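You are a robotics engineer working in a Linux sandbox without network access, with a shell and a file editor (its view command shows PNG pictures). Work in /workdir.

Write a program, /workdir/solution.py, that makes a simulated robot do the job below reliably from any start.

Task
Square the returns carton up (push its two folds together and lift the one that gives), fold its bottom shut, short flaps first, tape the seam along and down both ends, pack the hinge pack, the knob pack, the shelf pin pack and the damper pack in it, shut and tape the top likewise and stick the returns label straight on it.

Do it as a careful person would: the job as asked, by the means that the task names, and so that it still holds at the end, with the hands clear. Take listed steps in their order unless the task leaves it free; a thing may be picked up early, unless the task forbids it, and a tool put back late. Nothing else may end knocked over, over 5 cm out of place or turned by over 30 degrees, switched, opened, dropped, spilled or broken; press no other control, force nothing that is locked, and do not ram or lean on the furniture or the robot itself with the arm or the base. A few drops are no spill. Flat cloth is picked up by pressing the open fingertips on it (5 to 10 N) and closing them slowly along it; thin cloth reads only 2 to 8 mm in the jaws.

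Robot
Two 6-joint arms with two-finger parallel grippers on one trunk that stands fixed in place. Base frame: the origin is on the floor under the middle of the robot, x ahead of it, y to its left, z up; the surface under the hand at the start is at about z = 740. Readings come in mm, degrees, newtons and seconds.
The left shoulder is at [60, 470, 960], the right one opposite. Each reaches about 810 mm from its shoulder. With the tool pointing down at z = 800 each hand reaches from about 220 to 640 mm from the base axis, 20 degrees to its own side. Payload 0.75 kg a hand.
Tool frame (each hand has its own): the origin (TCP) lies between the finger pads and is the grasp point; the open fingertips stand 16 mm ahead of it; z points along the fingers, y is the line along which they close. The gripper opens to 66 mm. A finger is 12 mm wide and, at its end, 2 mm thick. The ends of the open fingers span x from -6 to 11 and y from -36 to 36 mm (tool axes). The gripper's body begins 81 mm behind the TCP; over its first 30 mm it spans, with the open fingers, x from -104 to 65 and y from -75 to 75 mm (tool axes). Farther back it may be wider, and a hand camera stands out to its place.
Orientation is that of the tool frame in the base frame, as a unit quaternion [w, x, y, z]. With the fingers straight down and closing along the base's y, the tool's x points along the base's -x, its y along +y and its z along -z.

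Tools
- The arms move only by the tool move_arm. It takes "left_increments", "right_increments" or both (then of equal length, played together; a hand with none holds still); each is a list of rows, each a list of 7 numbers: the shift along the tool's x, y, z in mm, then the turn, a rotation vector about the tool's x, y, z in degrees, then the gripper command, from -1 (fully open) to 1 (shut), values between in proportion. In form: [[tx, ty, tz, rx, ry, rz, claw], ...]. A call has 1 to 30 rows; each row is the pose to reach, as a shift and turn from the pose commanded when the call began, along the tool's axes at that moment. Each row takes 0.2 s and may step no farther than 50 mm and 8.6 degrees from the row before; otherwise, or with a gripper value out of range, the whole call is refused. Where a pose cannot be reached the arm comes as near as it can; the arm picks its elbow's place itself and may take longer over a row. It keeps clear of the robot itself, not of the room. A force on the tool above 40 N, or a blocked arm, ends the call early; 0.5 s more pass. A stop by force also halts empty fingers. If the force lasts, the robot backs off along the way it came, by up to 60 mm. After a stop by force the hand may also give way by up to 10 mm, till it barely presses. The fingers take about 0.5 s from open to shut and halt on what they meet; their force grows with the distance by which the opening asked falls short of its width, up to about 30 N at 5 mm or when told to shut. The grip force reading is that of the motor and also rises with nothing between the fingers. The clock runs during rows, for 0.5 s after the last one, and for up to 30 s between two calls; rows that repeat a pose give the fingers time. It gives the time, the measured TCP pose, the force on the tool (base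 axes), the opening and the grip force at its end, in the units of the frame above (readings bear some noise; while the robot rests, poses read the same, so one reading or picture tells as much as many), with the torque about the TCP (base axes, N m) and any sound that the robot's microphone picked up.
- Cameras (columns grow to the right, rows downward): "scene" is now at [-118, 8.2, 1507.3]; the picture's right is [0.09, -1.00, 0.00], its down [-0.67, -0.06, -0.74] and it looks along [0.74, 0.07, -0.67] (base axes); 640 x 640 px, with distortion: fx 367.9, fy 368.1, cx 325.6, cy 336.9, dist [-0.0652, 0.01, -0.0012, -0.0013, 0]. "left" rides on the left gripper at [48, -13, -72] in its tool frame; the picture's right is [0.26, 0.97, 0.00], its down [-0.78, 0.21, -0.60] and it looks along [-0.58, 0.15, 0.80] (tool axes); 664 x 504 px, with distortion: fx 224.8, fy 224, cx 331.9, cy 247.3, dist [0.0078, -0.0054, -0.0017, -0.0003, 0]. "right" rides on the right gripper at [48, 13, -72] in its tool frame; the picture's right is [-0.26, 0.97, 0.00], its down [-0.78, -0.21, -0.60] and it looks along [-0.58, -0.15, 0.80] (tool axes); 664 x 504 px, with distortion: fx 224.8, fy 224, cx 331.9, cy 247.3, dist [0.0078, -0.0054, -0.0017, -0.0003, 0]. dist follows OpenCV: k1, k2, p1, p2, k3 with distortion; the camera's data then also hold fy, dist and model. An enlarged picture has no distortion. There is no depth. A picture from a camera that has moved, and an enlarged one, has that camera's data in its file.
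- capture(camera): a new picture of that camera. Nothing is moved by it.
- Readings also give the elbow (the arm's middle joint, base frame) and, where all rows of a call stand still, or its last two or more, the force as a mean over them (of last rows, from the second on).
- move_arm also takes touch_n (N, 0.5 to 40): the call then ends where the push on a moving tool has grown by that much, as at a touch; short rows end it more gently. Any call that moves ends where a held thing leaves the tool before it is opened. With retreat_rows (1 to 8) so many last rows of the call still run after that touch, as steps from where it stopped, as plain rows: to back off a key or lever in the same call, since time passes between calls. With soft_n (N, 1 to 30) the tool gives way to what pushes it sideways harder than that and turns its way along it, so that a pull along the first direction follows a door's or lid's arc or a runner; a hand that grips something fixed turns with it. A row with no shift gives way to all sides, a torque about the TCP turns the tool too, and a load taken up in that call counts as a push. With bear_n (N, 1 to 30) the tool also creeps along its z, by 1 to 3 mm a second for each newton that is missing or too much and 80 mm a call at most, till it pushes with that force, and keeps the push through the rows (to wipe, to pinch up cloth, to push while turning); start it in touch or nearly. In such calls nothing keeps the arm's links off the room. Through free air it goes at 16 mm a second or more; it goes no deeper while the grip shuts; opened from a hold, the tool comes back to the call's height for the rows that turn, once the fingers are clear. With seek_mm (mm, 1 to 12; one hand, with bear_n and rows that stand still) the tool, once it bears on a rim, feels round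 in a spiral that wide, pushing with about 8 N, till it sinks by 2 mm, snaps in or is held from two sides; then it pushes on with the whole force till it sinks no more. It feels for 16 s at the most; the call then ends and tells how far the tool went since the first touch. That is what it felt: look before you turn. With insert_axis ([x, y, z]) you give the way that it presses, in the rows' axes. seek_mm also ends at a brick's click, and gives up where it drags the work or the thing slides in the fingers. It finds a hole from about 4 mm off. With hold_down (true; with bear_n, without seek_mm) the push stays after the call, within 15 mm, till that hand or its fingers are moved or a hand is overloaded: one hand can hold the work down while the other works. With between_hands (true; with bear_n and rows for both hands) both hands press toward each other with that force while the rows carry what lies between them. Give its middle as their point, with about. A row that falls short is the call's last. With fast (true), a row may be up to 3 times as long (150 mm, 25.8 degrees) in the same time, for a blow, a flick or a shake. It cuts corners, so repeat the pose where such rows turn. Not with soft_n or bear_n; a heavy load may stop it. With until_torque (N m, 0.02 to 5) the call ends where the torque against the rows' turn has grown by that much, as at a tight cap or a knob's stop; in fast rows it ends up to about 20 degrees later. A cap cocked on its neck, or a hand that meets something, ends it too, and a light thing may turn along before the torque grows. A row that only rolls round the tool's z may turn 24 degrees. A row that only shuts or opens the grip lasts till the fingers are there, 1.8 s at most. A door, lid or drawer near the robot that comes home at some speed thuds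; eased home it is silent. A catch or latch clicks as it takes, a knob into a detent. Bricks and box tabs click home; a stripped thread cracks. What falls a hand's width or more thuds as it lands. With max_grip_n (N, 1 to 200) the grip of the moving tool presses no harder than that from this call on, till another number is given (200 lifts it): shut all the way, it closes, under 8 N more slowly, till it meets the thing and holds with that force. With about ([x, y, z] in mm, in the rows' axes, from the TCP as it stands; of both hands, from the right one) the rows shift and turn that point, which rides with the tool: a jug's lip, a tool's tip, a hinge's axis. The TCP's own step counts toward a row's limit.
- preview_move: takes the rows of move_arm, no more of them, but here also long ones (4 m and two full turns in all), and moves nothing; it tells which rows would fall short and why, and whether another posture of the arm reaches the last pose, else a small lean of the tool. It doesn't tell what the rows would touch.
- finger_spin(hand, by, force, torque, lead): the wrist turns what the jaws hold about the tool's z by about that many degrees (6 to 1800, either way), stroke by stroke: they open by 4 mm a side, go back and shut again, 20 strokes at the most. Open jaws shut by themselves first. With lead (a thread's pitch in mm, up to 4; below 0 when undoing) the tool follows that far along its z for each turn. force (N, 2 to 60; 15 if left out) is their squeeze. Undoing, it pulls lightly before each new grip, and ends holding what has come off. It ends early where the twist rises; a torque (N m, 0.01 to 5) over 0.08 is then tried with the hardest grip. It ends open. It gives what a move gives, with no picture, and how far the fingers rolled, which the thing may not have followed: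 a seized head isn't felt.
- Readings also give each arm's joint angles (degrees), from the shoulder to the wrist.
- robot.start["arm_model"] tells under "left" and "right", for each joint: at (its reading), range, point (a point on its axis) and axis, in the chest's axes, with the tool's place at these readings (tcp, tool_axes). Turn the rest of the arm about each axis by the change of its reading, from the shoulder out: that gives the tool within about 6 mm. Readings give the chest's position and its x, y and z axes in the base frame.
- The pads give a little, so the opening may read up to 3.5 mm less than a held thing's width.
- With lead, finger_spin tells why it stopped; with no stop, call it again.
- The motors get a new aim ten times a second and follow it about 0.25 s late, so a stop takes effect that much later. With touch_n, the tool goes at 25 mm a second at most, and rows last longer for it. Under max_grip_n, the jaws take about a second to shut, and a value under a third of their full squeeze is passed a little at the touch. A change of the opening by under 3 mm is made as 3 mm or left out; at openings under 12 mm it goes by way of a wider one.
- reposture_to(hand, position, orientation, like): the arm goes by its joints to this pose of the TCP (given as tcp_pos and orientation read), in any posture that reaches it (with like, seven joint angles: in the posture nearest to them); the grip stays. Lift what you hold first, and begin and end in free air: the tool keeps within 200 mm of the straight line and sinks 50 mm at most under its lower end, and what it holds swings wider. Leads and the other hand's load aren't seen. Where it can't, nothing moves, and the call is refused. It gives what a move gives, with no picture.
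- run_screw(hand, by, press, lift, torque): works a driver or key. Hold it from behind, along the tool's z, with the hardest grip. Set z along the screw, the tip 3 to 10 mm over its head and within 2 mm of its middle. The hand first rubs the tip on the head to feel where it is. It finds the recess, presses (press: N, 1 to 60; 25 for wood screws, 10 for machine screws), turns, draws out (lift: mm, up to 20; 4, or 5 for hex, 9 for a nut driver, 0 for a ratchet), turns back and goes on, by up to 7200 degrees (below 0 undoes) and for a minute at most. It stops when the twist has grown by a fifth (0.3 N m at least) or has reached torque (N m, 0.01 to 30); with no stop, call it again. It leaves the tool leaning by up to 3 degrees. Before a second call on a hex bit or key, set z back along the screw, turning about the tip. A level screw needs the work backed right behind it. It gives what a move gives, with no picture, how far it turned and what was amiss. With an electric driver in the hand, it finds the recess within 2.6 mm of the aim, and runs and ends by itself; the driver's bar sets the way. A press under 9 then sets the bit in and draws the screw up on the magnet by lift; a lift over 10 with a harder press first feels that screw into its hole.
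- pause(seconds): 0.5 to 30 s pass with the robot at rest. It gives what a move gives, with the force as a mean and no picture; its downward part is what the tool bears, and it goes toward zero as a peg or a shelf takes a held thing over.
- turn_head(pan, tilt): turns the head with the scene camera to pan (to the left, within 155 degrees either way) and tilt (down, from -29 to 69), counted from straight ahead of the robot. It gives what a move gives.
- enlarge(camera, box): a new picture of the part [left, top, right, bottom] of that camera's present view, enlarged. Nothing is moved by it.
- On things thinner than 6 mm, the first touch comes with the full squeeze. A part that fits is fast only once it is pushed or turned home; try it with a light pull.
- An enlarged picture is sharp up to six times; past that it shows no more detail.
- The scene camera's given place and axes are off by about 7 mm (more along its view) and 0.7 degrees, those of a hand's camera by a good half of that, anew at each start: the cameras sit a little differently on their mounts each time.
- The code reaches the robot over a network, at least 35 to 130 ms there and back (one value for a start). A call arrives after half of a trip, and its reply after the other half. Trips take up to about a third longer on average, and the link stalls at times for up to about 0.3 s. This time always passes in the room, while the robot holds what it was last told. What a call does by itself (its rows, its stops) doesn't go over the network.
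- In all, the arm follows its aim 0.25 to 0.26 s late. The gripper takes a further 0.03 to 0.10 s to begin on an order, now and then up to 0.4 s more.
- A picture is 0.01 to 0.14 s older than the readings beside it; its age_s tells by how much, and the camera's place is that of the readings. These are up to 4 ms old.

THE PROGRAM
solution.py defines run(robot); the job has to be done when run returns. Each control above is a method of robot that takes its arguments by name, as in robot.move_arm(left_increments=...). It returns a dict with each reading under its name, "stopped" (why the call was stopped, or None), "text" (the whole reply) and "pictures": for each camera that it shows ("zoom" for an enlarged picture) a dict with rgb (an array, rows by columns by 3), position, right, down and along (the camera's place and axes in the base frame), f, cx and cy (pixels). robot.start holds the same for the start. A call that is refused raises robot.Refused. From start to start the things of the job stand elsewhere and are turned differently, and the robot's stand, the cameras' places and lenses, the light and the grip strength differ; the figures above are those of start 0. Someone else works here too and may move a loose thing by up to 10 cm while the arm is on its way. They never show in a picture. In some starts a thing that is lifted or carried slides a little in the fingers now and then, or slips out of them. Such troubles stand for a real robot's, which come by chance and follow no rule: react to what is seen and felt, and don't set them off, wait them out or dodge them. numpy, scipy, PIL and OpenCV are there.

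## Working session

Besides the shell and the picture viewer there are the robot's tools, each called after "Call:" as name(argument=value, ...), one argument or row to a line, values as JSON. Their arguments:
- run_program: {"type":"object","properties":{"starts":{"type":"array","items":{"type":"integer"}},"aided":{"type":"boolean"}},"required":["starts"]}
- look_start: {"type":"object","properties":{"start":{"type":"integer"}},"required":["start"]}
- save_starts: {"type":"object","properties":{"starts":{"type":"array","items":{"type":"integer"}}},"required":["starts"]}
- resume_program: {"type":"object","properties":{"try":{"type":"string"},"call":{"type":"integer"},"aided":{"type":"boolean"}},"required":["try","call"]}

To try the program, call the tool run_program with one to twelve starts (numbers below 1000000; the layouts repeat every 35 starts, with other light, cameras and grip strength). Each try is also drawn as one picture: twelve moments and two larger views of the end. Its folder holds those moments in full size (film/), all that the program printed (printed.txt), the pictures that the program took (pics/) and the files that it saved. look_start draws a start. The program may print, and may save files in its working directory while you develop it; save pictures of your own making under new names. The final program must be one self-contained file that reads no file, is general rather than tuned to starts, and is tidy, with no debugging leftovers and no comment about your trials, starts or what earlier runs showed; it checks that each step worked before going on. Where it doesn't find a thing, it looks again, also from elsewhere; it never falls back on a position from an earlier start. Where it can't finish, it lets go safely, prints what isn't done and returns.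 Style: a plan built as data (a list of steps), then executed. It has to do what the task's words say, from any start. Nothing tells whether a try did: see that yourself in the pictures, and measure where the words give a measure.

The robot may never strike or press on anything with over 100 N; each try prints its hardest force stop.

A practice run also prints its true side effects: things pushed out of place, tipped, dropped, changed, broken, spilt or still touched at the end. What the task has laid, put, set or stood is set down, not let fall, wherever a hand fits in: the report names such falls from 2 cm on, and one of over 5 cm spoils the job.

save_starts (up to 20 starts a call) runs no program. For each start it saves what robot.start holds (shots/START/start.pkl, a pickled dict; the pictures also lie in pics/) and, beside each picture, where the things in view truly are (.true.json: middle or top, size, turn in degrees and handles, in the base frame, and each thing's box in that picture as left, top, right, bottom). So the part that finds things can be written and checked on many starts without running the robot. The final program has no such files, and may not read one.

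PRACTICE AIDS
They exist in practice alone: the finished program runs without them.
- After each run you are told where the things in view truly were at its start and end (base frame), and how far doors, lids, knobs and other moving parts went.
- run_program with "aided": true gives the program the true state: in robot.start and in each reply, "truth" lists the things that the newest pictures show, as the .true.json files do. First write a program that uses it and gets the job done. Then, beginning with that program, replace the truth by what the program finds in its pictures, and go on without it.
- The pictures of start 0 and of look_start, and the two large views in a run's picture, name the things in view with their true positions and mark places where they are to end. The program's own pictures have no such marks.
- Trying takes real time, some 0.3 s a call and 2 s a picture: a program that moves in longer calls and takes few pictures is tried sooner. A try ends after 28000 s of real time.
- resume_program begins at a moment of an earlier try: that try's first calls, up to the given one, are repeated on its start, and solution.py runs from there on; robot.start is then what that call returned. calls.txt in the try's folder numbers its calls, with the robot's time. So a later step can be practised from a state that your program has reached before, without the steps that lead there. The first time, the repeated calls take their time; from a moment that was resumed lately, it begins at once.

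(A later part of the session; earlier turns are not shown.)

View /workdir/my/ends92.png

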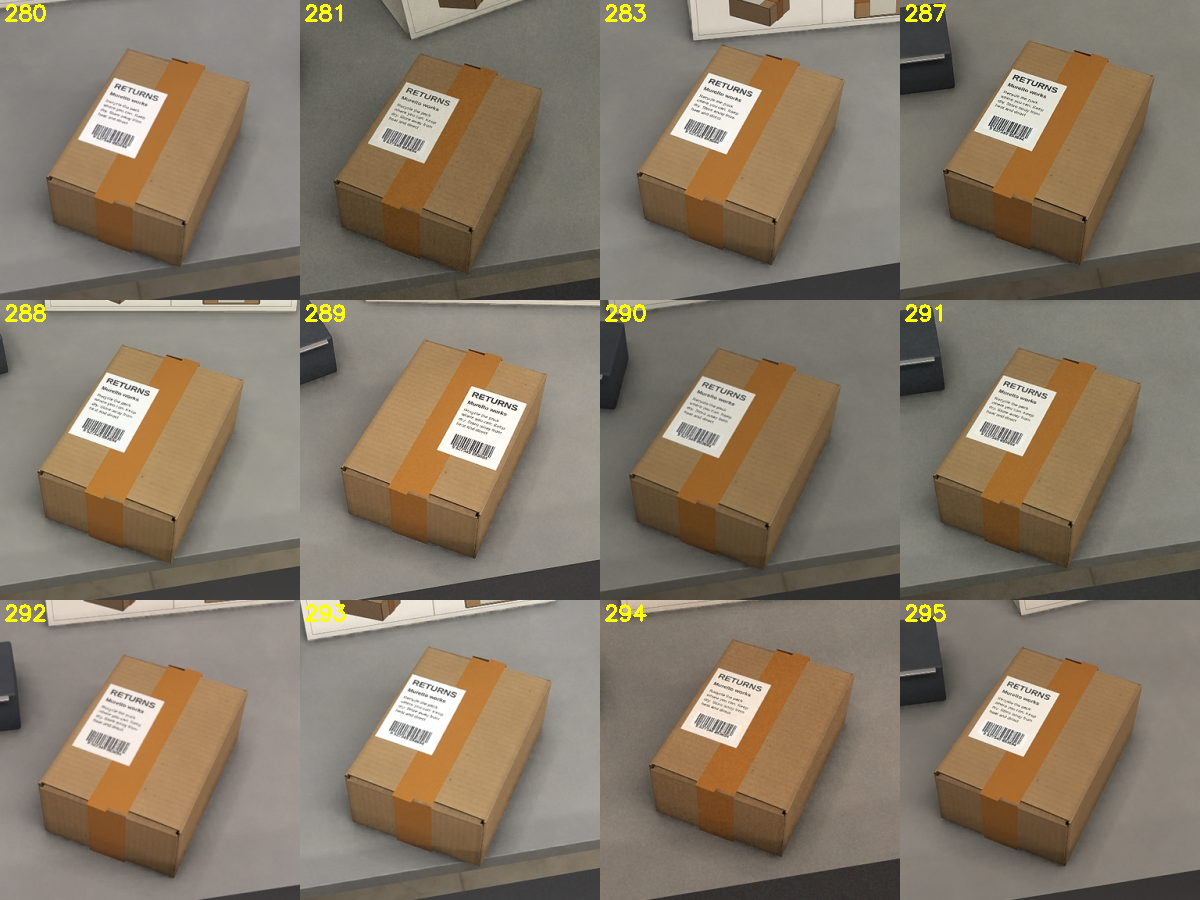

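View /workdir/my/hidden92.png

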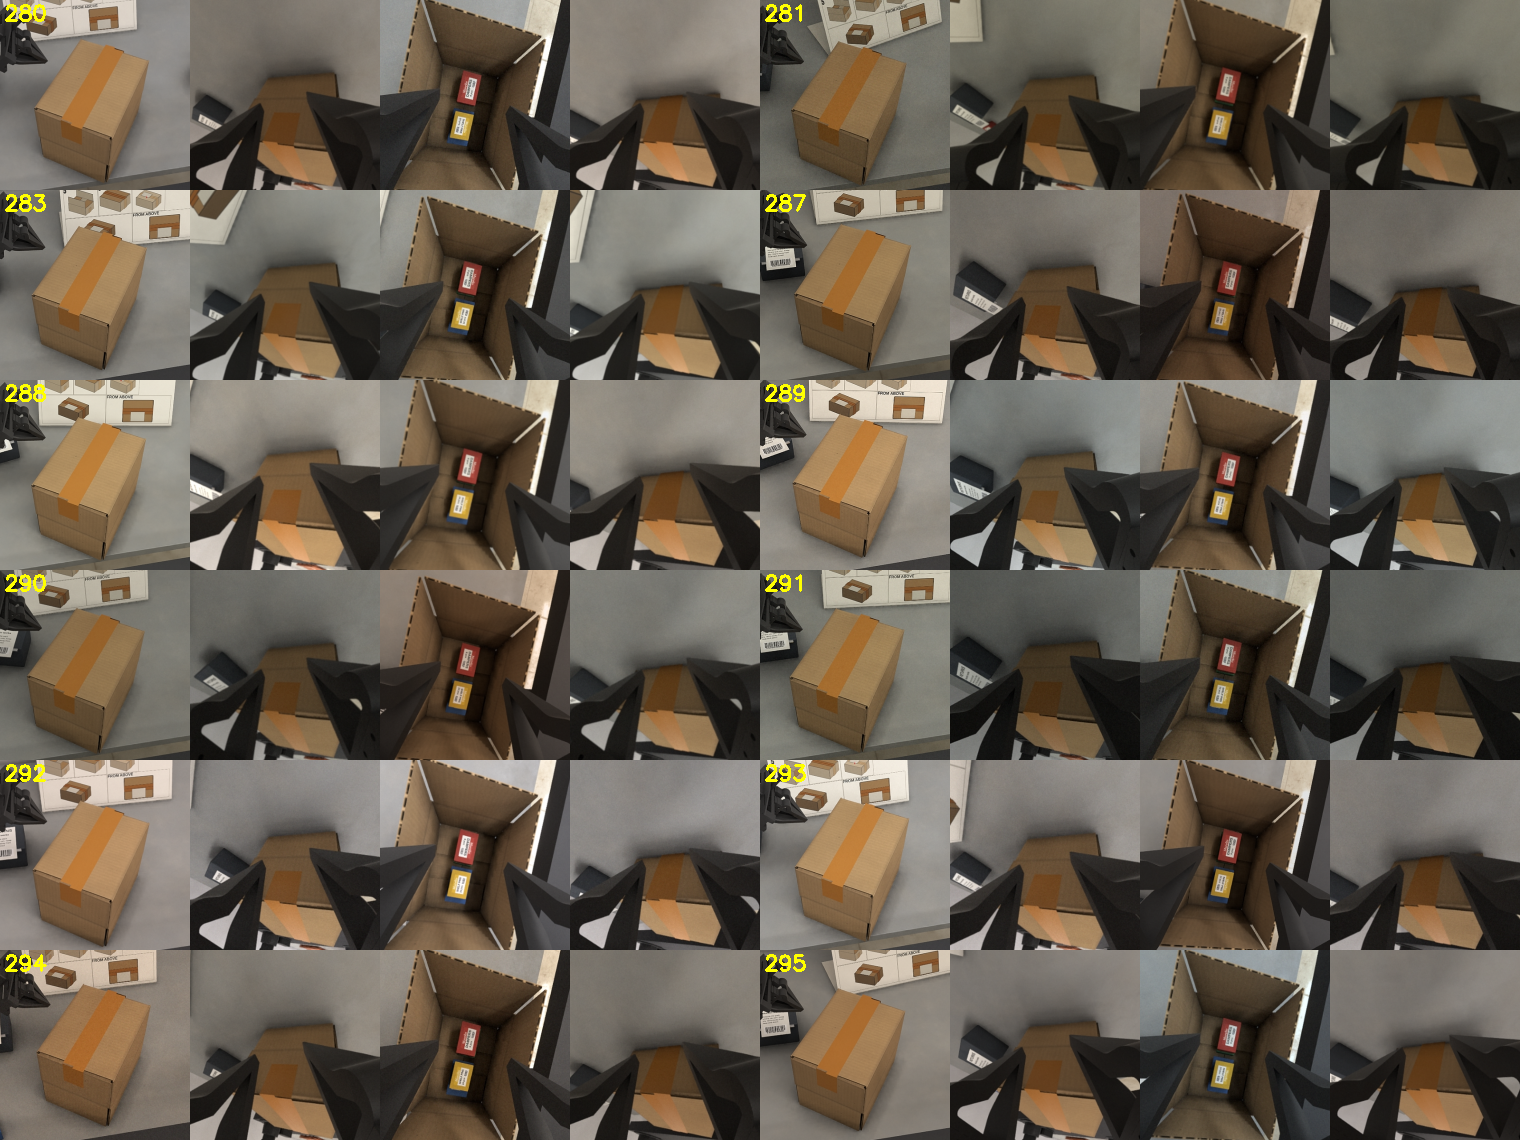

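Call:
run_program(
  starts=[272,296,297,298,299,300,301,302,303,304,305,307],
)

```text
start 272: the program ran to its end; ended at 1187 s after 523 calls; force stops 0; side effects: none; picture: runs/093_start272/film.png
truly, at the start (base frame, mm): returns carton middle [450.0, -165.0, 742.0], turned -90.0 degrees; hinge pack middle [341.0, 58.0, 759.0], turned 10.0 degrees; returns carton inside top [405.0, -165.0, 828.0], turned -90.0 degrees; knob pack middle [365.0, 248.0, 758.0], turned 156.0 degrees; shelf pin pack middle [478.0, 8.0, 755.0], turned 34.0 degrees; damper pack middle [466.0, 160.0, 756.0], turned 163.0 degrees; returns label middle [595.0, 80.0, 815.0], turned -90.0 degrees; returns carton left bottom flap middle [360.0, -130.0, 749.0], turned to 0.0 degrees (shut 90.0, open 0.0); returns carton front bottom flap middle [356.0, -165.0, 742.0], turned to 0.0 degrees (shut 90.0, open 0.0); returns carton left wall middle [450.0, -130.0, 749.0], turned to 2.0 degrees (shut 90.0, open 0.0); returns carton back bottom flap middle [356.0, -335.0, 752.0], turned to 0.0 degrees (shut 90.0, open 0.0); returns carton back wall middle [450.0, -335.0, 752.0], turned to 178.0 degrees (shut 90.0, open 0.0); returns carton left top flap middle [540.0, -130.0, 749.0], turned to 0.0 degrees (shut 90.0, open 0.0); returns carton front top flap middle [544.0, -165.0, 742.0], turned to 0.0 degrees (shut 90.0, open 0.0); returns carton back top flap middle [544.0, -335.0, 752.0], turned to 0.0 degrees (shut 90.0, open 0.0); label feeder middle [621.0, 80.0, 777.0], turned -90.0 degrees
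truly, at the end (base frame, mm): returns carton middle [446.0, -67.0, 792.0], turned -34.0 degrees; returns label middle [424.0, -106.0, 845.0], turned -123.0 degrees; returns carton back top flap middle [377.0, -179.0, 843.0], turned to 90.1 degrees (shut 90.0, open 0.0); red tape gun middle [475.0, -628.0, 769.0], turned 10.0 degrees; returns carton right top flap middle [463.0, -187.0, 839.0], turned to 90.0 degrees (shut 90.0, open 0.0); returns carton back wall middle [353.0, -214.0, 792.0], turned to 92.3 degrees (shut 90.0, open 0.0); returns carton right wall middle [500.0, -210.0, 792.0], turned to 87.7 degrees (shut 90.0, open 0.0)
truly, parts that move: returns carton left bottom flap turns from 90 (shut) to 0 (open) degrees: 0 at the start, 0 to 105.5 on the way, 89.7 at the end; returns carton front bottom flap turns from 90 (shut) to 0 (open) degrees: 0 at the start, -1.2 to 90.3 on the way, 90 at the end; returns carton left wall turns from 90 (shut) to 0 (open) degrees: 2 at the start, 2 to 118.1 on the way, 87.7 at the end; returns carton back bottom flap turns from 90 (shut) to 0 (open) degrees: 0 at the start, -1.2 to 90.3 on the way, 90 at the end; returns carton back wall turns from 90 (shut) to 0 (open) degrees: 178 at the start, 61.9 to 178 on the way, 92.3 at the end; returns carton left top flap turns from 90 (shut) to 0 (open) degrees: 0 at the start, 0 to 104.7 on the way, 90 at the end; returns carton front top flap turns from 90 (shut) to 0 (open) degrees: 0 at the start, 0 to 90.3 on the way, 90.3 at the end; returns carton back top flap turns from 90 (shut) to 0 (open) degrees: 0 at the start, -1 to 90.3 on the way, 90.1 at the end
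make room for the carton: a move ended early (stopped in row 5 (left hand): the held thing left the tool; the commanded pose is now the measured one)
Done.

start 296: the program ran to its end; ended at 1068 s after 476 calls; force stops 0; side effects: none; picture: runs/093_start296/film.png
truly, at the start (base frame, mm): returns carton middle [367.0, -167.0, 742.0], turned -91.0 degrees; hinge pack middle [331.0, 198.0, 759.0], turned -109.0 degrees; returns carton inside top [323.0, -166.0, 828.0], turned -91.0 degrees; knob pack middle [517.0, 273.0, 758.0], turned -74.0 degrees; shelf pin pack middle [397.0, 35.0, 755.0], turned 154.0 degrees; damper pack middle [271.0, 331.0, 756.0], turned -16.0 degrees; returns label middle [582.0, 135.0, 815.0], turned -124.0 degrees; returns carton left bottom flap middle [278.0, -130.0, 749.0], turned to 0.0 degrees (shut 90.0, open 0.0); returns carton front bottom flap middle [274.0, -166.0, 742.0], turned to 0.0 degrees (shut 90.0, open 0.0); returns carton left wall middle [368.0, -132.0, 749.0], turned to 2.0 degrees (shut 90.0, open 0.0); label feeder middle [603.0, 121.0, 777.0], turned -124.0 degrees; returns carton left top flap middle [458.0, -133.0, 749.0], turned to 0.0 degrees (shut 90.0, open 0.0); returns carton back bottom flap middle [271.0, -335.0, 752.0], turned to 0.0 degrees (shut 90.0, open 0.0); returns carton front top flap middle [461.0, -168.0, 742.0], turned to 0.0 degrees (shut 90.0, open 0.0); returns carton back wall middle [365.0, -337.0, 752.0], turned to 178.0 degrees (shut 90.0, open 0.0); returns carton back top flap middle [459.0, -338.0, 752.0], turned to 0.0 degrees (shut 90.0, open 0.0)
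truly, at the end (base frame, mm): returns carton middle [448.0, -66.0, 792.0], turned -34.0 degrees; returns label middle [425.0, -108.0, 845.0], turned -123.0 degrees; red tape gun middle [420.0, -578.0, 769.0], turned 10.0 degrees; returns carton back top flap middle [381.0, -178.0, 843.0], turned to 90.1 degrees (shut 90.0, open 0.0); returns carton right top flap middle [467.0, -185.0, 839.0], turned to 90.0 degrees (shut 90.0, open 0.0); returns carton back wall middle [357.0, -214.0, 792.0], turned to 92.3 degrees (shut 90.0, open 0.0); returns carton right wall middle [504.0, -207.0, 792.0], turned to 87.7 degrees (shut 90.0, open 0.0)
truly, parts that move: returns carton left bottom flap turns from 90 (shut) to 0 (open) degrees: 0 at the start, 0 to 103.3 on the way, 89.7 at the end; returns carton front bottom flap turns from 90 (shut) to 0 (open) degrees: 0 at the start, -0.7 to 90.3 on the way, 90 at the end; returns carton left wall turns from 90 (shut) to 0 (open) degrees: 2 at the start, 2 to 118.6 on the way, 87.7 at the end; returns carton left top flap turns from 90 (shut) to 0 (open) degrees: 0 at the start, 0 to 104.3 on the way, 90 at the end; returns carton back bottom flap turns from 90 (shut) to 0 (open) degrees: 0 at the start, -0.7 to 90.3 on the way, 90 at the end; returns carton front top flap turns from 90 (shut) to 0 (open) degrees: 0 at the start, 0 to 90.3 on the way, 90.3 at the end; returns carton back wall turns from 90 (shut) to 0 (open) degrees: 178 at the start, 61.4 to 178 on the way, 92.3 at the end; returns carton back top flap turns from 90 (shut) to 0 (open) degrees: 0 at the start, -2.1 to 90.3 on the way, 90.1 at the end
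Done.

start 297: the program ran to its end; ended at 1204 s after 525 calls; force stops 0; side effects: none; picture: runs/093_start297/film.png
truly, at the start (base frame, mm): returns carton middle [443.0, -255.0, 742.0], turned -86.0 degrees; hinge pack middle [374.0, 34.0, 759.0], turned -102.0 degrees; returns carton inside top [399.0, -259.0, 828.0], turned -86.0 degrees; knob pack middle [332.0, 242.0, 758.0], turned -101.0 degrees; shelf pin pack middle [494.0, -69.0, 755.0], turned -160.0 degrees; damper pack middle [466.0, 185.0, 756.0], turned 137.0 degrees; returns label middle [539.0, 64.0, 815.0], turned -94.0 degrees; returns carton left wall middle [441.0, -220.0, 749.0], turned to 2.0 degrees (shut 90.0, open 0.0); returns carton front bottom flap middle [350.0, -262.0, 742.0], turned to 0.0 degrees (shut 90.0, open 0.0); returns carton left bottom flap middle [351.0, -227.0, 749.0], turned to 0.0 degrees (shut 90.0, open 0.0); returns carton back wall middle [456.0, -425.0, 752.0], turned to 178.0 degrees (shut 90.0, open 0.0); returns carton front top flap middle [537.0, -248.0, 742.0], turned to 0.0 degrees (shut 90.0, open 0.0); returns carton left top flap middle [530.0, -214.0, 749.0], turned to 0.0 degrees (shut 90.0, open 0.0); returns carton back bottom flap middle [362.0, -432.0, 752.0], turned to 0.0 degrees (shut 90.0, open 0.0); returns carton back top flap middle [550.0, -418.0, 752.0], turned to 0.0 degrees (shut 90.0, open 0.0); label feeder middle [565.0, 63.0, 777.0], turned -94.0 degrees
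truly, at the end (base frame, mm): returns carton middle [433.0, -63.0, 792.0], turned -34.0 degrees; returns label middle [412.0, -104.0, 845.0], turned -122.0 degrees; red tape gun middle [421.0, -627.0, 769.0], turned 10.0 degrees; returns carton back top flap middle [366.0, -175.0, 843.0], turned to 90.1 degrees (shut 90.0, open 0.0); returns carton right top flap middle [452.0, -182.0, 839.0], turned to 90.0 degrees (shut 90.0, open 0.0); returns carton back wall middle [342.0, -211.0, 792.0], turned to 92.3 degrees (shut 90.0, open 0.0); returns carton right wall middle [489.0, -204.0, 792.0], turned to 87.7 degrees (shut 90.0, open 0.0)
truly, parts that move: returns carton left wall turns from 90 (shut) to 0 (open) degrees: 2 at the start, 2 to 117.8 on the way, 87.7 at the end; returns carton front bottom flap turns from 90 (shut) to 0 (open) degrees: 0 at the start, -0.8 to 90.3 on the way, 90 at the end; returns carton left bottom flap turns from 90 (shut) to 0 (open) degrees: 0 at the start, 0 to 103.7 on the way, 89.7 at the end; returns carton back wall turns from 90 (shut) to 0 (open) degrees: 178 at the start, 62.3 to 178 on the way, 92.3 at the end; returns carton front top flap turns from 90 (shut) to 0 (open) degrees: 0 at the start, 0 to 90.3 on the way, 90.3 at the end; returns carton left top flap turns from 90 (shut) to 0 (open) degrees: 0 at the start, 0 to 104.7 on the way, 90 at the end; returns carton back bottom flap turns from 90 (shut) to 0 (open) degrees: 0 at the start, -1 to 90.3 on the way, 90 at the end; returns carton back top flap turns from 90 (shut) to 0 (open) degrees: 0 at the start, -1.5 to 90.3 on the way, 90.1 at the end
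pack the hinge pack: the fingers have missed the hinge pack
Done.

start 298: the program ran to its end; ended at 1188 s after 517 calls; force stops 0; side effects: none; picture: runs/093_start298/film.png
truly, at the start (base frame, mm): returns carton middle [381.0, -175.0, 742.0], turned -83.0 degrees; hinge pack middle [309.0, 39.0, 759.0], turned -56.0 degrees; returns carton inside top [336.0, -180.0, 828.0], turned -83.0 degrees; knob pack middle [304.0, 246.0, 758.0], turned 48.0 degrees; shelf pin pack middle [565.0, -82.0, 755.0], turned -104.0 degrees; damper pack middle [450.0, 114.0, 756.0], turned -118.0 degrees; returns label middle [572.0, 127.0, 815.0], turned -122.0 degrees; returns carton left bottom flap middle [287.0, -151.0, 749.0], turned to 0.0 degrees (shut 90.0, open 0.0); returns carton left wall middle [376.0, -140.0, 749.0], turned to 2.0 degrees (shut 90.0, open 0.0); returns carton front bottom flap middle [288.0, -186.0, 742.0], turned to 0.0 degrees (shut 90.0, open 0.0); returns carton left top flap middle [466.0, -129.0, 749.0], turned to 0.0 degrees (shut 90.0, open 0.0); returns carton front top flap middle [474.0, -163.0, 742.0], turned to 0.0 degrees (shut 90.0, open 0.0); returns carton back bottom flap middle [308.0, -355.0, 752.0], turned to 0.0 degrees (shut 90.0, open 0.0); returns carton back wall middle [401.0, -343.0, 752.0], turned to 178.0 degrees (shut 90.0, open 0.0); label feeder middle [594.0, 114.0, 777.0], turned -122.0 degrees; returns carton back top flap middle [495.0, -332.0, 752.0], turned to 0.0 degrees (shut 90.0, open 0.0)
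truly, at the end (base frame, mm): returns carton middle [443.0, -65.0, 792.0], turned -34.0 degrees; returns label middle [420.0, -106.0, 845.0], turned -124.0 degrees; red tape gun middle [419.0, -627.0, 769.0], turned 10.0 degrees; returns carton back top flap middle [375.0, -177.0, 843.0], turned to 90.2 degrees (shut 90.0, open 0.0); returns carton right top flap middle [461.0, -184.0, 839.0], turned to 90.0 degrees (shut 90.0, open 0.0); returns carton back wall middle [351.0, -213.0, 792.0], turned to 92.3 degrees (shut 90.0, open 0.0); returns carton right wall middle [498.0, -207.0, 792.0], turned to 87.7 degrees (shut 90.0, open 0.0)
truly, parts that move: returns carton left bottom flap turns from 90 (shut) to 0 (open) degrees: 0 at the start, 0 to 103.5 on the way, 89.7 at the end; returns carton left wall turns from 90 (shut) to 0 (open) degrees: 2 at the start, 2 to 118.9 on the way, 87.7 at the end; returns carton front bottom flap turns from 90 (shut) to 0 (open) degrees: 0 at the start, -0.4 to 90.3 on the way, 90 at the end; returns carton left top flap turns from 90 (shut) to 0 (open) degrees: 0 at the start, 0 to 104.2 on the way, 90 at the end; returns carton front top flap turns from 90 (shut) to 0 (open) degrees: 0 at the start, 0 to 90.3 on the way, 90.3 at the end; returns carton back bottom flap turns from 90 (shut) to 0 (open) degrees: 0 at the start, -0.7 to 90.3 on the way, 90 at the end; returns carton back wall turns from 90 (shut) to 0 (open) degrees: 178 at the start, 61.1 to 178 on the way, 92.3 at the end; returns carton back top flap turns from 90 (shut) to 0 (open) degrees: 0 at the start, -1.9 to 90.3 on the way, 90.2 at the end
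Done.

start 299: the program ran to its end; ended at 1234 s after 518 calls; force stops 0; side effects: none; picture: runs/093_start299/film.png
truly, at the start (base frame, mm): returns carton middle [382.0, -173.0, 742.0], turned -90.0 degrees; hinge pack middle [307.0, 34.0, 759.0], turned -55.0 degrees; returns carton inside top [337.0, -173.0, 828.0], turned -90.0 degrees; knob pack middle [241.0, 256.0, 758.0], turned 154.0 degrees; shelf pin pack middle [231.0, 162.0, 755.0], turned 65.0 degrees; damper pack middle [399.0, 33.0, 756.0], turned -100.0 degrees; returns label middle [495.0, 80.0, 815.0], turned -90.0 degrees; returns carton left wall middle [382.0, -138.0, 749.0], turned to 2.0 degrees (shut 90.0, open 0.0); returns carton left bottom flap middle [292.0, -138.0, 749.0], turned to 0.0 degrees (shut 90.0, open 0.0); returns carton front bottom flap middle [288.0, -173.0, 742.0], turned to 0.0 degrees (shut 90.0, open 0.0); returns carton left top flap middle [471.0, -137.0, 749.0], turned to 0.0 degrees (shut 90.0, open 0.0); returns carton front top flap middle [476.0, -172.0, 742.0], turned to 0.0 degrees (shut 90.0, open 0.0); returns carton back wall middle [383.0, -343.0, 752.0], turned to 178.0 degrees (shut 90.0, open 0.0); label feeder middle [521.0, 80.0, 777.0], turned -90.0 degrees; returns carton back bottom flap middle [289.0, -343.0, 752.0], turned to 0.0 degrees (shut 90.0, open 0.0); returns carton back top flap middle [477.0, -342.0, 752.0], turned to 0.0 degrees (shut 90.0, open 0.0)
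truly, at the end (base frame, mm): returns carton middle [422.0, -69.0, 792.0], turned -36.0 degrees; returns label middle [398.0, -108.0, 845.0], turned -125.0 degrees; red tape gun middle [375.0, -625.0, 769.0], turned 10.0 degrees; returns carton back top flap middle [351.0, -179.0, 843.0], turned to 90.1 degrees (shut 90.0, open 0.0); returns carton right top flap middle [437.0, -188.0, 839.0], turned to 90.0 degrees (shut 90.0, open 0.0); returns carton back wall middle [326.0, -214.0, 792.0], turned to 92.3 degrees (shut 90.0, open 0.0); returns carton right wall middle [473.0, -212.0, 792.0], turned to 87.7 degrees (shut 90.0, open 0.0)
truly, parts that move: returns carton left wall turns from 90 (shut) to 0 (open) degrees: 2 at the start, 2 to 117.9 on the way, 87.7 at the end; returns carton left bottom flap turns from 90 (shut) to 0 (open) degrees: 0 at the start, 0 to 103.3 on the way, 89.7 at the end; returns carton front bottom flap turns from 90 (shut) to 0 (open) degrees: 0 at the start, -1.3 to 90.3 on the way, 90 at the end; returns carton left top flap turns from 90 (shut) to 0 (open) degrees: 0 at the start, 0 to 104.6 on the way, 90 at the end; returns carton front top flap turns from 90 (shut) to 0 (open) degrees: 0 at the start, 0 to 90.3 on the way, 90.3 at the end; returns carton back wall turns from 90 (shut) to 0 (open) degrees: 178 at the start, 62.1 to 178 on the way, 92.3 at the end; returns carton back bottom flap turns from 90 (shut) to 0 (open) degrees: 0 at the start, -1.5 to 90.3 on the way, 90 at the end; returns carton back top flap turns from 90 (shut) to 0 (open) degrees: 0 at the start, -2.1 to 90.3 on the way, 90.1 at the end
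Done.

start 300: the program ran to its end; ended at 1157 s after 505 calls; force stops 0; side effects: none; picture: runs/093_start300/film.png
truly, at the start (base frame, mm): returns carton middle [371.0, -180.0, 742.0], turned -76.0 degrees; hinge pack middle [352.0, 13.0, 759.0], turned 86.0 degrees; returns carton inside top [327.0, -191.0, 828.0], turned -76.0 degrees; knob pack middle [385.0, 140.0, 758.0], turned -179.0 degrees; shelf pin pack middle [465.0, 53.0, 755.0], turned -97.0 degrees; damper pack middle [517.0, 197.0, 756.0], turned 100.0 degrees; returns label middle [614.0, 41.0, 815.0], turned -119.0 degrees; returns carton back wall middle [412.0, -345.0, 752.0], turned to 178.0 degrees (shut 90.0, open 0.0); returns carton back top flap middle [503.0, -322.0, 752.0], turned to 0.0 degrees (shut 90.0, open 0.0); returns carton back bottom flap middle [321.0, -367.0, 752.0], turned to 0.0 degrees (shut 90.0, open 0.0); returns carton front top flap middle [462.0, -157.0, 742.0], turned to 0.0 degrees (shut 90.0, open 0.0); returns carton left wall middle [362.0, -146.0, 749.0], turned to 2.0 degrees (shut 90.0, open 0.0); returns carton left top flap middle [449.0, -124.0, 749.0], turned to 0.0 degrees (shut 90.0, open 0.0); returns carton front bottom flap middle [279.0, -202.0, 742.0], turned to 0.0 degrees (shut 90.0, open 0.0); returns carton left bottom flap middle [275.0, -167.0, 749.0], turned to 0.0 degrees (shut 90.0, open 0.0); carton leaflet middle [770.0, -343.0, 873.0], turned -97.0 degrees
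truly, at the end (base frame, mm): returns carton middle [444.0, -66.0, 792.0], turned -34.0 degrees; returns label middle [423.0, -104.0, 845.0], turned -124.0 degrees; returns carton back top flap middle [376.0, -177.0, 843.0], turned to 90.2 degrees (shut 90.0, open 0.0); returns carton right top flap middle [462.0, -185.0, 839.0], turned to 90.0 degrees (shut 90.0, open 0.0); returns carton back wall middle [352.0, -213.0, 792.0], turned to 92.3 degrees (shut 90.0, open 0.0); red tape gun middle [476.0, -677.0, 769.0], turned 10.0 degrees; returns carton right wall middle [498.0, -208.0, 792.0], turned to 87.7 degrees (shut 90.0, open 0.0)
truly, parts that move: returns carton back wall turns from 90 (shut) to 0 (open) degrees: 178 at the start, 61.2 to 178 on the way, 92.3 at the end; returns carton back top flap turns from 90 (shut) to 0 (open) degrees: 0 at the start, -1.6 to 90.3 on the way, 90.2 at the end; returns carton back bottom flap turns from 90 (shut) to 0 (open) degrees: 0 at the start, -0.7 to 90.3 on the way, 90 at the end; returns carton front top flap turns from 90 (shut) to 0 (open) degrees: 0 at the start, 0 to 90.3 on the way, 90.3 at the end; returns carton left wall turns from 90 (shut) to 0 (open) degrees: 2 at the start, 2 to 118.7 on the way, 87.7 at the end; returns carton left top flap turns from 90 (shut) to 0 (open) degrees: 0 at the start, 0 to 104.4 on the way, 90 at the end; returns carton front bottom flap turns from 90 (shut) to 0 (open) degrees: 0 at the start, -0.6 to 90.3 on the way, 90 at the end; returns carton left bottom flap turns from 90 (shut) to 0 (open) degrees: 0 at the start, 0 to 103.6 on the way, 89.7 at the end
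Done.

start 301: the program ran to its end; ended at 1216 s after 540 calls; force stops 0; side effects: none; picture: runs/093_start301/film.png
truly, at the start (base frame, mm): hinge pack middle [342.0, 124.0, 759.0], turned 56.0 degrees; returns carton inside top [442.0, -249.0, 828.0], turned -83.0 degrees; knob pack middle [417.0, 272.0, 758.0], turned -34.0 degrees; shelf pin pack middle [391.0, -52.0, 755.0], turned -128.0 degrees; damper pack middle [479.0, 49.0, 756.0], turned -91.0 degrees; returns label middle [563.0, 121.0, 815.0], turned -91.0 degrees; returns carton left bottom flap middle [392.0, -220.0, 749.0], turned to 0.0 degrees (shut 90.0, open 0.0); returns carton front bottom flap middle [393.0, -256.0, 742.0], turned to 0.0 degrees (shut 90.0, open 0.0); returns carton left wall middle [481.0, -209.0, 749.0], turned to 2.0 degrees (shut 90.0, open 0.0); returns carton back bottom flap middle [415.0, -424.0, 752.0], turned to 0.0 degrees (shut 90.0, open 0.0); returns carton back wall middle [508.0, -412.0, 752.0], turned to 178.0 degrees (shut 90.0, open 0.0); returns carton left top flap middle [571.0, -197.0, 749.0], turned to 0.0 degrees (shut 90.0, open 0.0); returns carton front top flap middle [579.0, -231.0, 742.0], turned to 0.0 degrees (shut 90.0, open 0.0); returns carton back top flap middle [601.0, -400.0, 752.0], turned to 0.0 degrees (shut 90.0, open 0.0); red tape gun middle [474.0, -626.0, 769.0], turned 10.0 degrees; label feeder middle [589.0, 121.0, 777.0], turned -91.0 degrees
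truly, at the end (base frame, mm): returns carton middle [447.0, -69.0, 792.0], turned -35.0 degrees; returns label middle [423.0, -108.0, 845.0], turned -124.0 degrees; returns carton back top flap middle [377.0, -180.0, 843.0], turned to 90.2 degrees (shut 90.0, open 0.0); red tape gun middle [471.0, -627.0, 769.0], turned 10.0 degrees; returns carton right top flap middle [463.0, -188.0, 839.0], turned to 90.0 degrees (shut 90.0, open 0.0); returns carton back wall middle [353.0, -215.0, 792.0], turned to 92.3 degrees (shut 90.0, open 0.0); returns carton right wall middle [500.0, -212.0, 792.0], turned to 87.7 degrees (shut 90.0, open 0.0)
truly, parts that move: returns carton left bottom flap turns from 90 (shut) to 0 (open) degrees: 0 at the start, 0 to 105.3 on the way, 89.7 at the end; returns carton front bottom flap turns from 90 (shut) to 0 (open) degrees: 0 at the start, -0.8 to 90.3 on the way, 90 at the end; returns carton left wall turns from 90 (shut) to 0 (open) degrees: 2 at the start, 2 to 118.1 on the way, 87.7 at the end; returns carton back bottom flap turns from 90 (shut) to 0 (open) degrees: 0 at the start, -1 to 90.3 on the way, 90 at the end; returns carton back wall turns from 90 (shut) to 0 (open) degrees: 178 at the start, 61.9 to 178 on the way, 92.3 at the end; returns carton left top flap turns from 90 (shut) to 0 (open) degrees: 0 at the start, 0 to 104.1 on the way, 90 at the end; returns carton front top flap turns from 90 (shut) to 0 (open) degrees: 0 at the start, -0.1 to 90.3 on the way, 90.2 at the end; returns carton back top flap turns from 90 (shut) to 0 (open) degrees: 0 at the start, -2.3 to 90.3 on the way, 90.2 at the end
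Done.

start 302: the program ran to its end; ended at 1237 s after 521 calls; force stops 0; side effects: none; picture: runs/093_start302/film.png
truly, at the start (base frame, mm): returns carton middle [346.0, -146.0, 742.0], turned -84.0 degrees; hinge pack middle [348.0, 95.0, 759.0], turned 25.0 degrees; returns carton inside top [302.0, -151.0, 828.0], turned -84.0 degrees; knob pack middle [345.0, 240.0, 758.0], turned 84.0 degrees; shelf pin pack middle [521.0, 0.0, 755.0], turned 69.0 degrees; damper pack middle [465.0, 197.0, 756.0], turned 36.0 degrees; returns label middle [636.0, 156.0, 815.0], turned -126.0 degrees; returns carton left wall middle [343.0, -112.0, 749.0], turned to 2.0 degrees (shut 90.0, open 0.0); returns carton left bottom flap middle [253.0, -121.0, 749.0], turned to 0.0 degrees (shut 90.0, open 0.0); returns carton front bottom flap middle [253.0, -156.0, 742.0], turned to 0.0 degrees (shut 90.0, open 0.0); label feeder middle [657.0, 140.0, 777.0], turned -126.0 degrees; returns carton left top flap middle [432.0, -102.0, 749.0], turned to 0.0 degrees (shut 90.0, open 0.0); returns carton back wall middle [363.0, -315.0, 752.0], turned to 178.0 degrees (shut 90.0, open 0.0); returns carton back bottom flap middle [270.0, -325.0, 752.0], turned to 0.0 degrees (shut 90.0, open 0.0); returns carton front top flap middle [439.0, -137.0, 742.0], turned to 0.0 degrees (shut 90.0, open 0.0); returns carton back top flap middle [457.0, -306.0, 752.0], turned to 0.0 degrees (shut 90.0, open 0.0)
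truly, at the end (base frame, mm): returns carton middle [440.0, -65.0, 792.0], turned -34.0 degrees; returns label middle [420.0, -107.0, 845.0], turned -124.0 degrees; red tape gun middle [472.0, -576.0, 769.0], turned 11.0 degrees; returns carton back top flap middle [372.0, -177.0, 843.0], turned to 90.1 degrees (shut 90.0, open 0.0); returns carton right top flap middle [458.0, -185.0, 839.0], turned to 90.0 degrees (shut 90.0, open 0.0); returns carton back wall middle [348.0, -213.0, 792.0], turned to 92.3 degrees (shut 90.0, open 0.0); returns carton right wall middle [495.0, -208.0, 792.0], turned to 87.7 degrees (shut 90.0, open 0.0)
truly, parts that move: returns carton left wall turns from 90 (shut) to 0 (open) degrees: 2 at the start, 2 to 117.4 on the way, 87.7 at the end; returns carton left bottom flap turns from 90 (shut) to 0 (open) degrees: 0 at the start, 0 to 103.7 on the way, 89.7 at the end; returns carton front bottom flap turns from 90 (shut) to 0 (open) degrees: 0 at the start, -1.2 to 90.3 on the way, 90 at the end; returns carton left top flap turns from 90 (shut) to 0 (open) degrees: 0 at the start, 0 to 104.5 on the way, 90 at the end; returns carton back wall turns from 90 (shut) to 0 (open) degrees: 178 at the start, 62.6 to 178 on the way, 92.3 at the end; returns carton back bottom flap turns from 90 (shut) to 0 (open) degrees: 0 at the start, -1 to 90.3 on the way, 90 at the end; returns carton front top flap turns from 90 (shut) to 0 (open) degrees: 0 at the start, 0 to 90.3 on the way, 90.3 at the end; returns carton back top flap turns from 90 (shut) to 0 (open) degrees: 0 at the start, -1.8 to 90.3 on the way, 90.1 at the end
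turn the bottom's seam toward the tape gun: a move ended early (right hand out of reach, approached as far as the arm can)
Done.

start 303: the program ran to its end; ended at 1338 s after 594 calls; force stops 0; side effects: none; picture: runs/093_start303/film.png
truly, at the start (base frame, mm): returns carton middle [443.0, -195.0, 742.0], turned -105.0 degrees; hinge pack middle [326.0, 31.0, 759.0], turned -101.0 degrees; returns carton inside top [400.0, -183.0, 828.0], turned -105.0 degrees; knob pack middle [254.0, 218.0, 758.0], turned 4.0 degrees; shelf pin pack middle [414.0, 26.0, 755.0], turned 99.0 degrees; damper pack middle [342.0, 176.0, 756.0], turned -94.0 degrees; returns label middle [495.0, 80.0, 815.0], turned -90.0 degrees; returns carton left bottom flap middle [365.0, -137.0, 749.0], turned to 0.0 degrees (shut 90.0, open 0.0); returns carton front bottom flap middle [352.0, -170.0, 742.0], turned to 0.0 degrees (shut 90.0, open 0.0); returns carton left wall middle [452.0, -161.0, 749.0], turned to 2.0 degrees (shut 90.0, open 0.0); returns carton back bottom flap middle [307.0, -334.0, 752.0], turned to 0.0 degrees (shut 90.0, open 0.0); returns carton back wall middle [398.0, -359.0, 752.0], turned to 178.0 degrees (shut 90.0, open 0.0); label feeder middle [521.0, 80.0, 777.0], turned -90.0 degrees; returns carton left top flap middle [539.0, -185.0, 749.0], turned to 0.0 degrees (shut 90.0, open 0.0); returns carton front top flap middle [533.0, -219.0, 742.0], turned to 0.0 degrees (shut 90.0, open 0.0); returns carton back top flap middle [488.0, -383.0, 752.0], turned to 0.0 degrees (shut 90.0, open 0.0)
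truly, at the end (base frame, mm): returns carton middle [415.0, -66.0, 792.0], turned -35.0 degrees; damper pack middle [413.0, -170.0, 799.0], turned -35.0 degrees; returns label middle [495.0, 80.0, 815.0], turned -90.0 degrees; returns carton back top flap middle [341.0, -184.0, 870.0], turned to 51.9 degrees (shut 90.0, open 0.0); red tape gun middle [330.0, -635.0, 769.0], turned -8.0 degrees; returns carton right top flap middle [432.0, -185.0, 840.0], turned to 88.9 degrees (shut 90.0, open 0.0); returns carton back wall middle [321.0, -212.0, 792.0], turned to 92.2 degrees (shut 90.0, open 0.0); returns carton right wall middle [468.0, -209.0, 792.0], turned to 87.8 degrees (shut 90.0, open 0.0)
truly, parts that move: returns carton left bottom flap turns from 90 (shut) to 0 (open) degrees: 0 at the start, 0 to 103.9 on the way, 89.7 at the end; returns carton front bottom flap turns from 90 (shut) to 0 (open) degrees: 0 at the start, -1.5 to 90.3 on the way, 90 at the end; returns carton left wall turns from 90 (shut) to 0 (open) degrees: 2 at the start, 2 to 117.9 on the way, 87.8 at the end; returns carton back bottom flap turns from 90 (shut) to 0 (open) degrees: 0 at the start, -1.5 to 90.3 on the way, 90 at the end; returns carton back wall turns from 90 (shut) to 0 (open) degrees: 178 at the start, 62.1 to 178 on the way, 92.2 at the end; returns carton left top flap turns from 90 (shut) to 0 (open) degrees: 0 at the start, 0 to 104.5 on the way, 88.9 at the end; returns carton front top flap turns from 90 (shut) to 0 (open) degrees: 0 at the start, 0 to 90.2 on the way, 51.9 at the end; returns carton back top flap turns from 90 (shut) to 0 (open) degrees: 0 at the start, -1.6 to 90.2 on the way, 51.9 at the end
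tape the bottom: a move ended early (stopped in row 28 (right hand): the held thing left the tool; the commanded pose is now the measured one)
tape the top: a move ended early (stopped in row 10 (right hand): the held thing left the tool; the commanded pose is now the measured one)
tape the top: a move ended early (right hand out of reach, approached as far as the arm can)
tape the top: a move ended early (right hand out of reach, approached as far as the arm can)
tape the top: a move ended early (right hand out of reach, approached as far as the arm can)
tape the top: a move ended early (right hand out of reach, approached as far as the arm can)
tape the top: a move ended early (right hand out of reach, approached as far as the arm can)
tape the top: a move ended early (right hand out of reach, approached as far as the arm can)
tape the top: a move ended early (right hand out of reach, approached as far as the arm can)
Not done: tape the top; stick the label on; take the hands away

start 304: the program ran to its end; ended at 1117 s after 495 calls; force stops 0; side effects: none; picture: runs/093_start304/film.png
truly, at the start (base frame, mm): returns carton middle [358.0, -131.0, 742.0], turned -85.0 degrees; hinge pack middle [489.0, 161.0, 759.0], turned 171.0 degrees; returns carton inside top [313.0, -135.0, 828.0], turned -85.0 degrees; knob pack middle [352.0, 173.0, 758.0], turned 129.0 degrees; shelf pin pack middle [400.0, 44.0, 755.0], turned -95.0 degrees; damper pack middle [505.0, 301.0, 756.0], turned 153.0 degrees; returns label middle [622.0, 116.0, 815.0], turned -116.0 degrees; returns carton left wall middle [355.0, -96.0, 749.0], turned to 2.0 degrees (shut 90.0, open 0.0); returns carton left bottom flap middle [265.0, -104.0, 749.0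], turned to 0.0 degrees (shut 90.0, open 0.0); returns carton front bottom flap middle [264.0, -139.0, 742.0], turned to 0.0 degrees (shut 90.0, open 0.0); returns carton left top flap middle [444.0, -89.0, 749.0], turned to 0.0 degrees (shut 90.0, open 0.0); returns carton front top flap middle [451.0, -123.0, 742.0], turned to 0.0 degrees (shut 90.0, open 0.0); returns carton back wall middle [372.0, -300.0, 752.0], turned to 178.0 degrees (shut 90.0, open 0.0); returns carton back bottom flap middle [279.0, -308.0, 752.0], turned to 0.0 degrees (shut 90.0, open 0.0); returns carton back top flap middle [466.0, -292.0, 752.0], turned to 0.0 degrees (shut 90.0, open 0.0)
truly, at the end (base frame, mm): returns carton middle [445.0, -68.0, 792.0], turned -34.0 degrees; returns label middle [423.0, -106.0, 845.0], turned -124.0 degrees; red tape gun middle [471.0, -575.0, 769.0], turned 10.0 degrees; returns carton back top flap middle [377.0, -179.0, 843.0], turned to 90.1 degrees (shut 90.0, open 0.0); returns carton right top flap middle [463.0, -187.0, 839.0], turned to 90.0 degrees (shut 90.0, open 0.0); returns carton back wall middle [353.0, -215.0, 792.0], turned to 92.3 degrees (shut 90.0, open 0.0); returns carton right wall middle [500.0, -210.0, 792.0], turned to 87.7 degrees (shut 90.0, open 0.0)
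truly, parts that move: returns carton left wall turns from 90 (shut) to 0 (open) degrees: 2 at the start, 2 to 117.7 on the way, 87.7 at the end; returns carton left bottom flap turns from 90 (shut) to 0 (open) degrees: 0 at the start, 0 to 103.5 on the way, 89.7 at the end; returns carton front bottom flap turns from 90 (shut) to 0 (open) degrees: 0 at the start, -0.8 to 90.3 on the way, 90 at the end; returns carton left top flap turns from 90 (shut) to 0 (open) degrees: 0 at the start, 0 to 104.5 on the way, 90 at the end; returns carton front top flap turns from 90 (shut) to 0 (open) degrees: 0 at the start, 0 to 90.3 on the way, 90.3 at the end; returns carton back wall turns from 90 (shut) to 0 (open) degrees: 178 at the start, 62.3 to 178 on the way, 92.3 at the end; returns carton back bottom flap turns from 90 (shut) to 0 (open) degrees: 0 at the start, -0.9 to 90.3 on the way, 90 at the end; returns carton back top flap turns from 90 (shut) to 0 (open) degrees: 0 at the start, -2 to 90.3 on the way, 90.1 at the end
Done.

start 305: the program ran to its end; ended at 1110 s after 501 calls; force stops 0; side effects: none; picture: runs/093_start305/film.png
truly, at the start (base frame, mm): returns carton middle [321.0, -170.0, 742.0], turned -75.0 degrees; hinge pack middle [276.0, 35.0, 759.0], turned -70.0 degrees; returns carton inside top [278.0, -181.0, 828.0], turned -75.0 degrees; knob pack middle [312.0, 173.0, 758.0], turned -3.0 degrees; shelf pin pack middle [429.0, 71.0, 755.0], turned -174.0 degrees; damper pack middle [462.0, 157.0, 756.0], turned -100.0 degrees; returns label middle [565.0, 138.0, 815.0], turned -103.0 degrees; returns carton left wall middle [312.0, -136.0, 749.0], turned to 2.0 degrees (shut 90.0, open 0.0); returns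 carton back wall middle [366.0, -334.0, 752.0], turned to 178.0 degrees (shut 90.0, open 0.0); returns carton front top flap middle [411.0, -145.0, 742.0], turned to 0.0 degrees (shut 90.0, open 0.0); returns carton left top flap middle [399.0, -112.0, 749.0], turned to 0.0 degrees (shut 90.0, open 0.0); returns carton back top flap middle [456.0, -309.0, 752.0], turned to 0.0 degrees (shut 90.0, open 0.0); returns carton front bottom flap middle [230.0, -194.0, 742.0], turned to 0.0 degrees (shut 90.0, open 0.0); returns carton left bottom flap middle [225.0, -159.0, 749.0], turned to 0.0 degrees (shut 90.0, open 0.0); returns carton back bottom flap middle [275.0, -358.0, 752.0], turned to 0.0 degrees (shut 90.0, open 0.0); label feeder middle [590.0, 132.0, 777.0], turned -103.0 degrees
truly, at the end (base frame, mm): returns carton middle [444.0, -70.0, 792.0], turned -35.0 degrees; returns label middle [420.0, -110.0, 845.0], turned -124.0 degrees; red tape gun middle [421.0, -626.0, 769.0], turned 10.0 degrees; returns carton back top flap middle [374.0, -180.0, 843.0], turned to 90.2 degrees (shut 90.0, open 0.0); returns carton right top flap middle [460.0, -189.0, 839.0], turned to 90.0 degrees (shut 90.0, open 0.0); returns carton back wall middle [349.0, -216.0, 792.0], turned to 92.3 degrees (shut 90.0, open 0.0); returns carton right wall middle [496.0, -213.0, 792.0], turned to 87.7 degrees (shut 90.0, open 0.0)
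truly, parts that move: returns carton left wall turns from 90 (shut) to 0 (open) degrees: 2 at the start, 2 to 118 on the way, 87.7 at the end; returns carton back wall turns from 90 (shut) to 0 (open) degrees: 178 at the start, 62 to 178 on the way, 92.3 at the end; returns carton front top flap turns from 90 (shut) to 0 (open) degrees: 0 at the start, 0 to 90.3 on the way, 90.3 at the end; returns carton left top flap turns from 90 (shut) to 0 (open) degrees: 0 at the start, 0 to 104.5 on the way, 90 at the end; returns carton back top flap turns from 90 (shut) to 0 (open) degrees: 0 at the start, -1.5 to 90.3 on the way, 90.2 at the end; returns carton front bottom flap turns from 90 (shut) to 0 (open) degrees: 0 at the start, -0.8 to 90.3 on the way, 90 at the end; returns carton left bottom flap turns from 90 (shut) to 0 (open) degrees: 0 at the start, 0 to 103.3 on the way, 89.7 at the end; returns carton back bottom flap turns from 90 (shut) to 0 (open) degrees: 0 at the start, -0.7 to 90.3 on the way, 90 at the end
Done.

start 307: the program ran to its end; ended at 1127 s after 501 calls; force stops 0; side effects: none; picture: runs/093_start307/film.png
truly, at the start (base frame, mm): hinge pack middle [341.0, 58.0, 759.0], turned 10.0 degrees; returns carton inside top [405.0, -165.0, 828.0], turned -90.0 degrees; knob pack middle [365.0, 248.0, 758.0], turned 156.0 degrees; shelf pin pack middle [478.0, 8.0, 755.0], turned 34.0 degrees; damper pack middle [466.0, 160.0, 756.0], turned 163.0 degrees; returns label middle [595.0, 80.0, 815.0], turned -90.0 degrees; returns carton front bottom flap middle [356.0, -165.0, 742.0], turned to 0.0 degrees (shut 90.0, open 0.0); returns carton left bottom flap middle [360.0, -130.0, 749.0], turned to 0.0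 degrees (shut 90.0, open 0.0); returns carton left wall middle [450.0, -130.0, 749.0], turned to 2.0 degrees (shut 90.0, open 0.0); returns carton back bottom flap middle [356.0, -335.0, 752.0], turned to 0.0 degrees (shut 90.0, open 0.0); returns carton back wall middle [450.0, -335.0, 752.0], turned to 178.0 degrees (shut 90.0, open 0.0); returns carton left top flap middle [540.0, -130.0, 749.0], turned to 0.0 degrees (shut 90.0, open 0.0); returns carton front top flap middle [544.0, -165.0, 742.0], turned to 0.0 degrees (shut 90.0, open 0.0); returns carton back top flap middle [544.0, -335.0, 752.0], turned to 0.0 degrees (shut 90.0, open 0.0)
truly, at the end (base frame, mm): returns carton middle [445.0, -67.0, 792.0], turned -34.0 degrees; returns label middle [423.0, -106.0, 845.0], turned -124.0 degrees; returns carton back top flap middle [377.0, -179.0, 843.0], turned to 90.2 degrees (shut 90.0, open 0.0); red tape gun middle [472.0, -628.0, 769.0], turned 11.0 degrees; returns carton right top flap middle [463.0, -187.0, 839.0], turned to 90.0 degrees (shut 90.0, open 0.0); returns carton back wall middle [352.0, -214.0, 792.0], turned to 92.2 degrees (shut 90.0, open 0.0); returns carton right wall middle [499.0, -210.0, 792.0], turned to 87.8 degrees (shut 90.0, open 0.0)
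truly, parts that move: returns carton front bottom flap turns from 90 (shut) to 0 (open) degrees: 0 at the start, -1.2 to 90.3 on the way, 90 at the end; returns carton left bottom flap turns from 90 (shut) to 0 (open) degrees: 0 at the start, 0 to 103.6 on the way, 89.7 at the end; returns carton left wall turns from 90 (shut) to 0 (open) degrees: 2 at the start, 2 to 118.2 on the way, 87.8 at the end; returns carton back bottom flap turns from 90 (shut) to 0 (open) degrees: 0 at the start, -1.3 to 90.3 on the way, 90 at the end; returns carton back wall turns from 90 (shut) to 0 (open) degrees: 178 at the start, 61.8 to 178 on the way, 92.2 at the end; returns carton left top flap turns from 90 (shut) to 0 (open) degrees: 0 at the start, 0 to 104.4 on the way, 90 at the end; returns carton front top flap turns from 90 (shut) to 0 (open) degrees: 0 at the start, 0 to 90.3 on the way, 90.3 at the end; returns carton back top flap turns from 90 (shut) to 0 (open) degrees: 0 at the start, -3.3 to 90.3 on the way, 90.2 at the end
Done.
```

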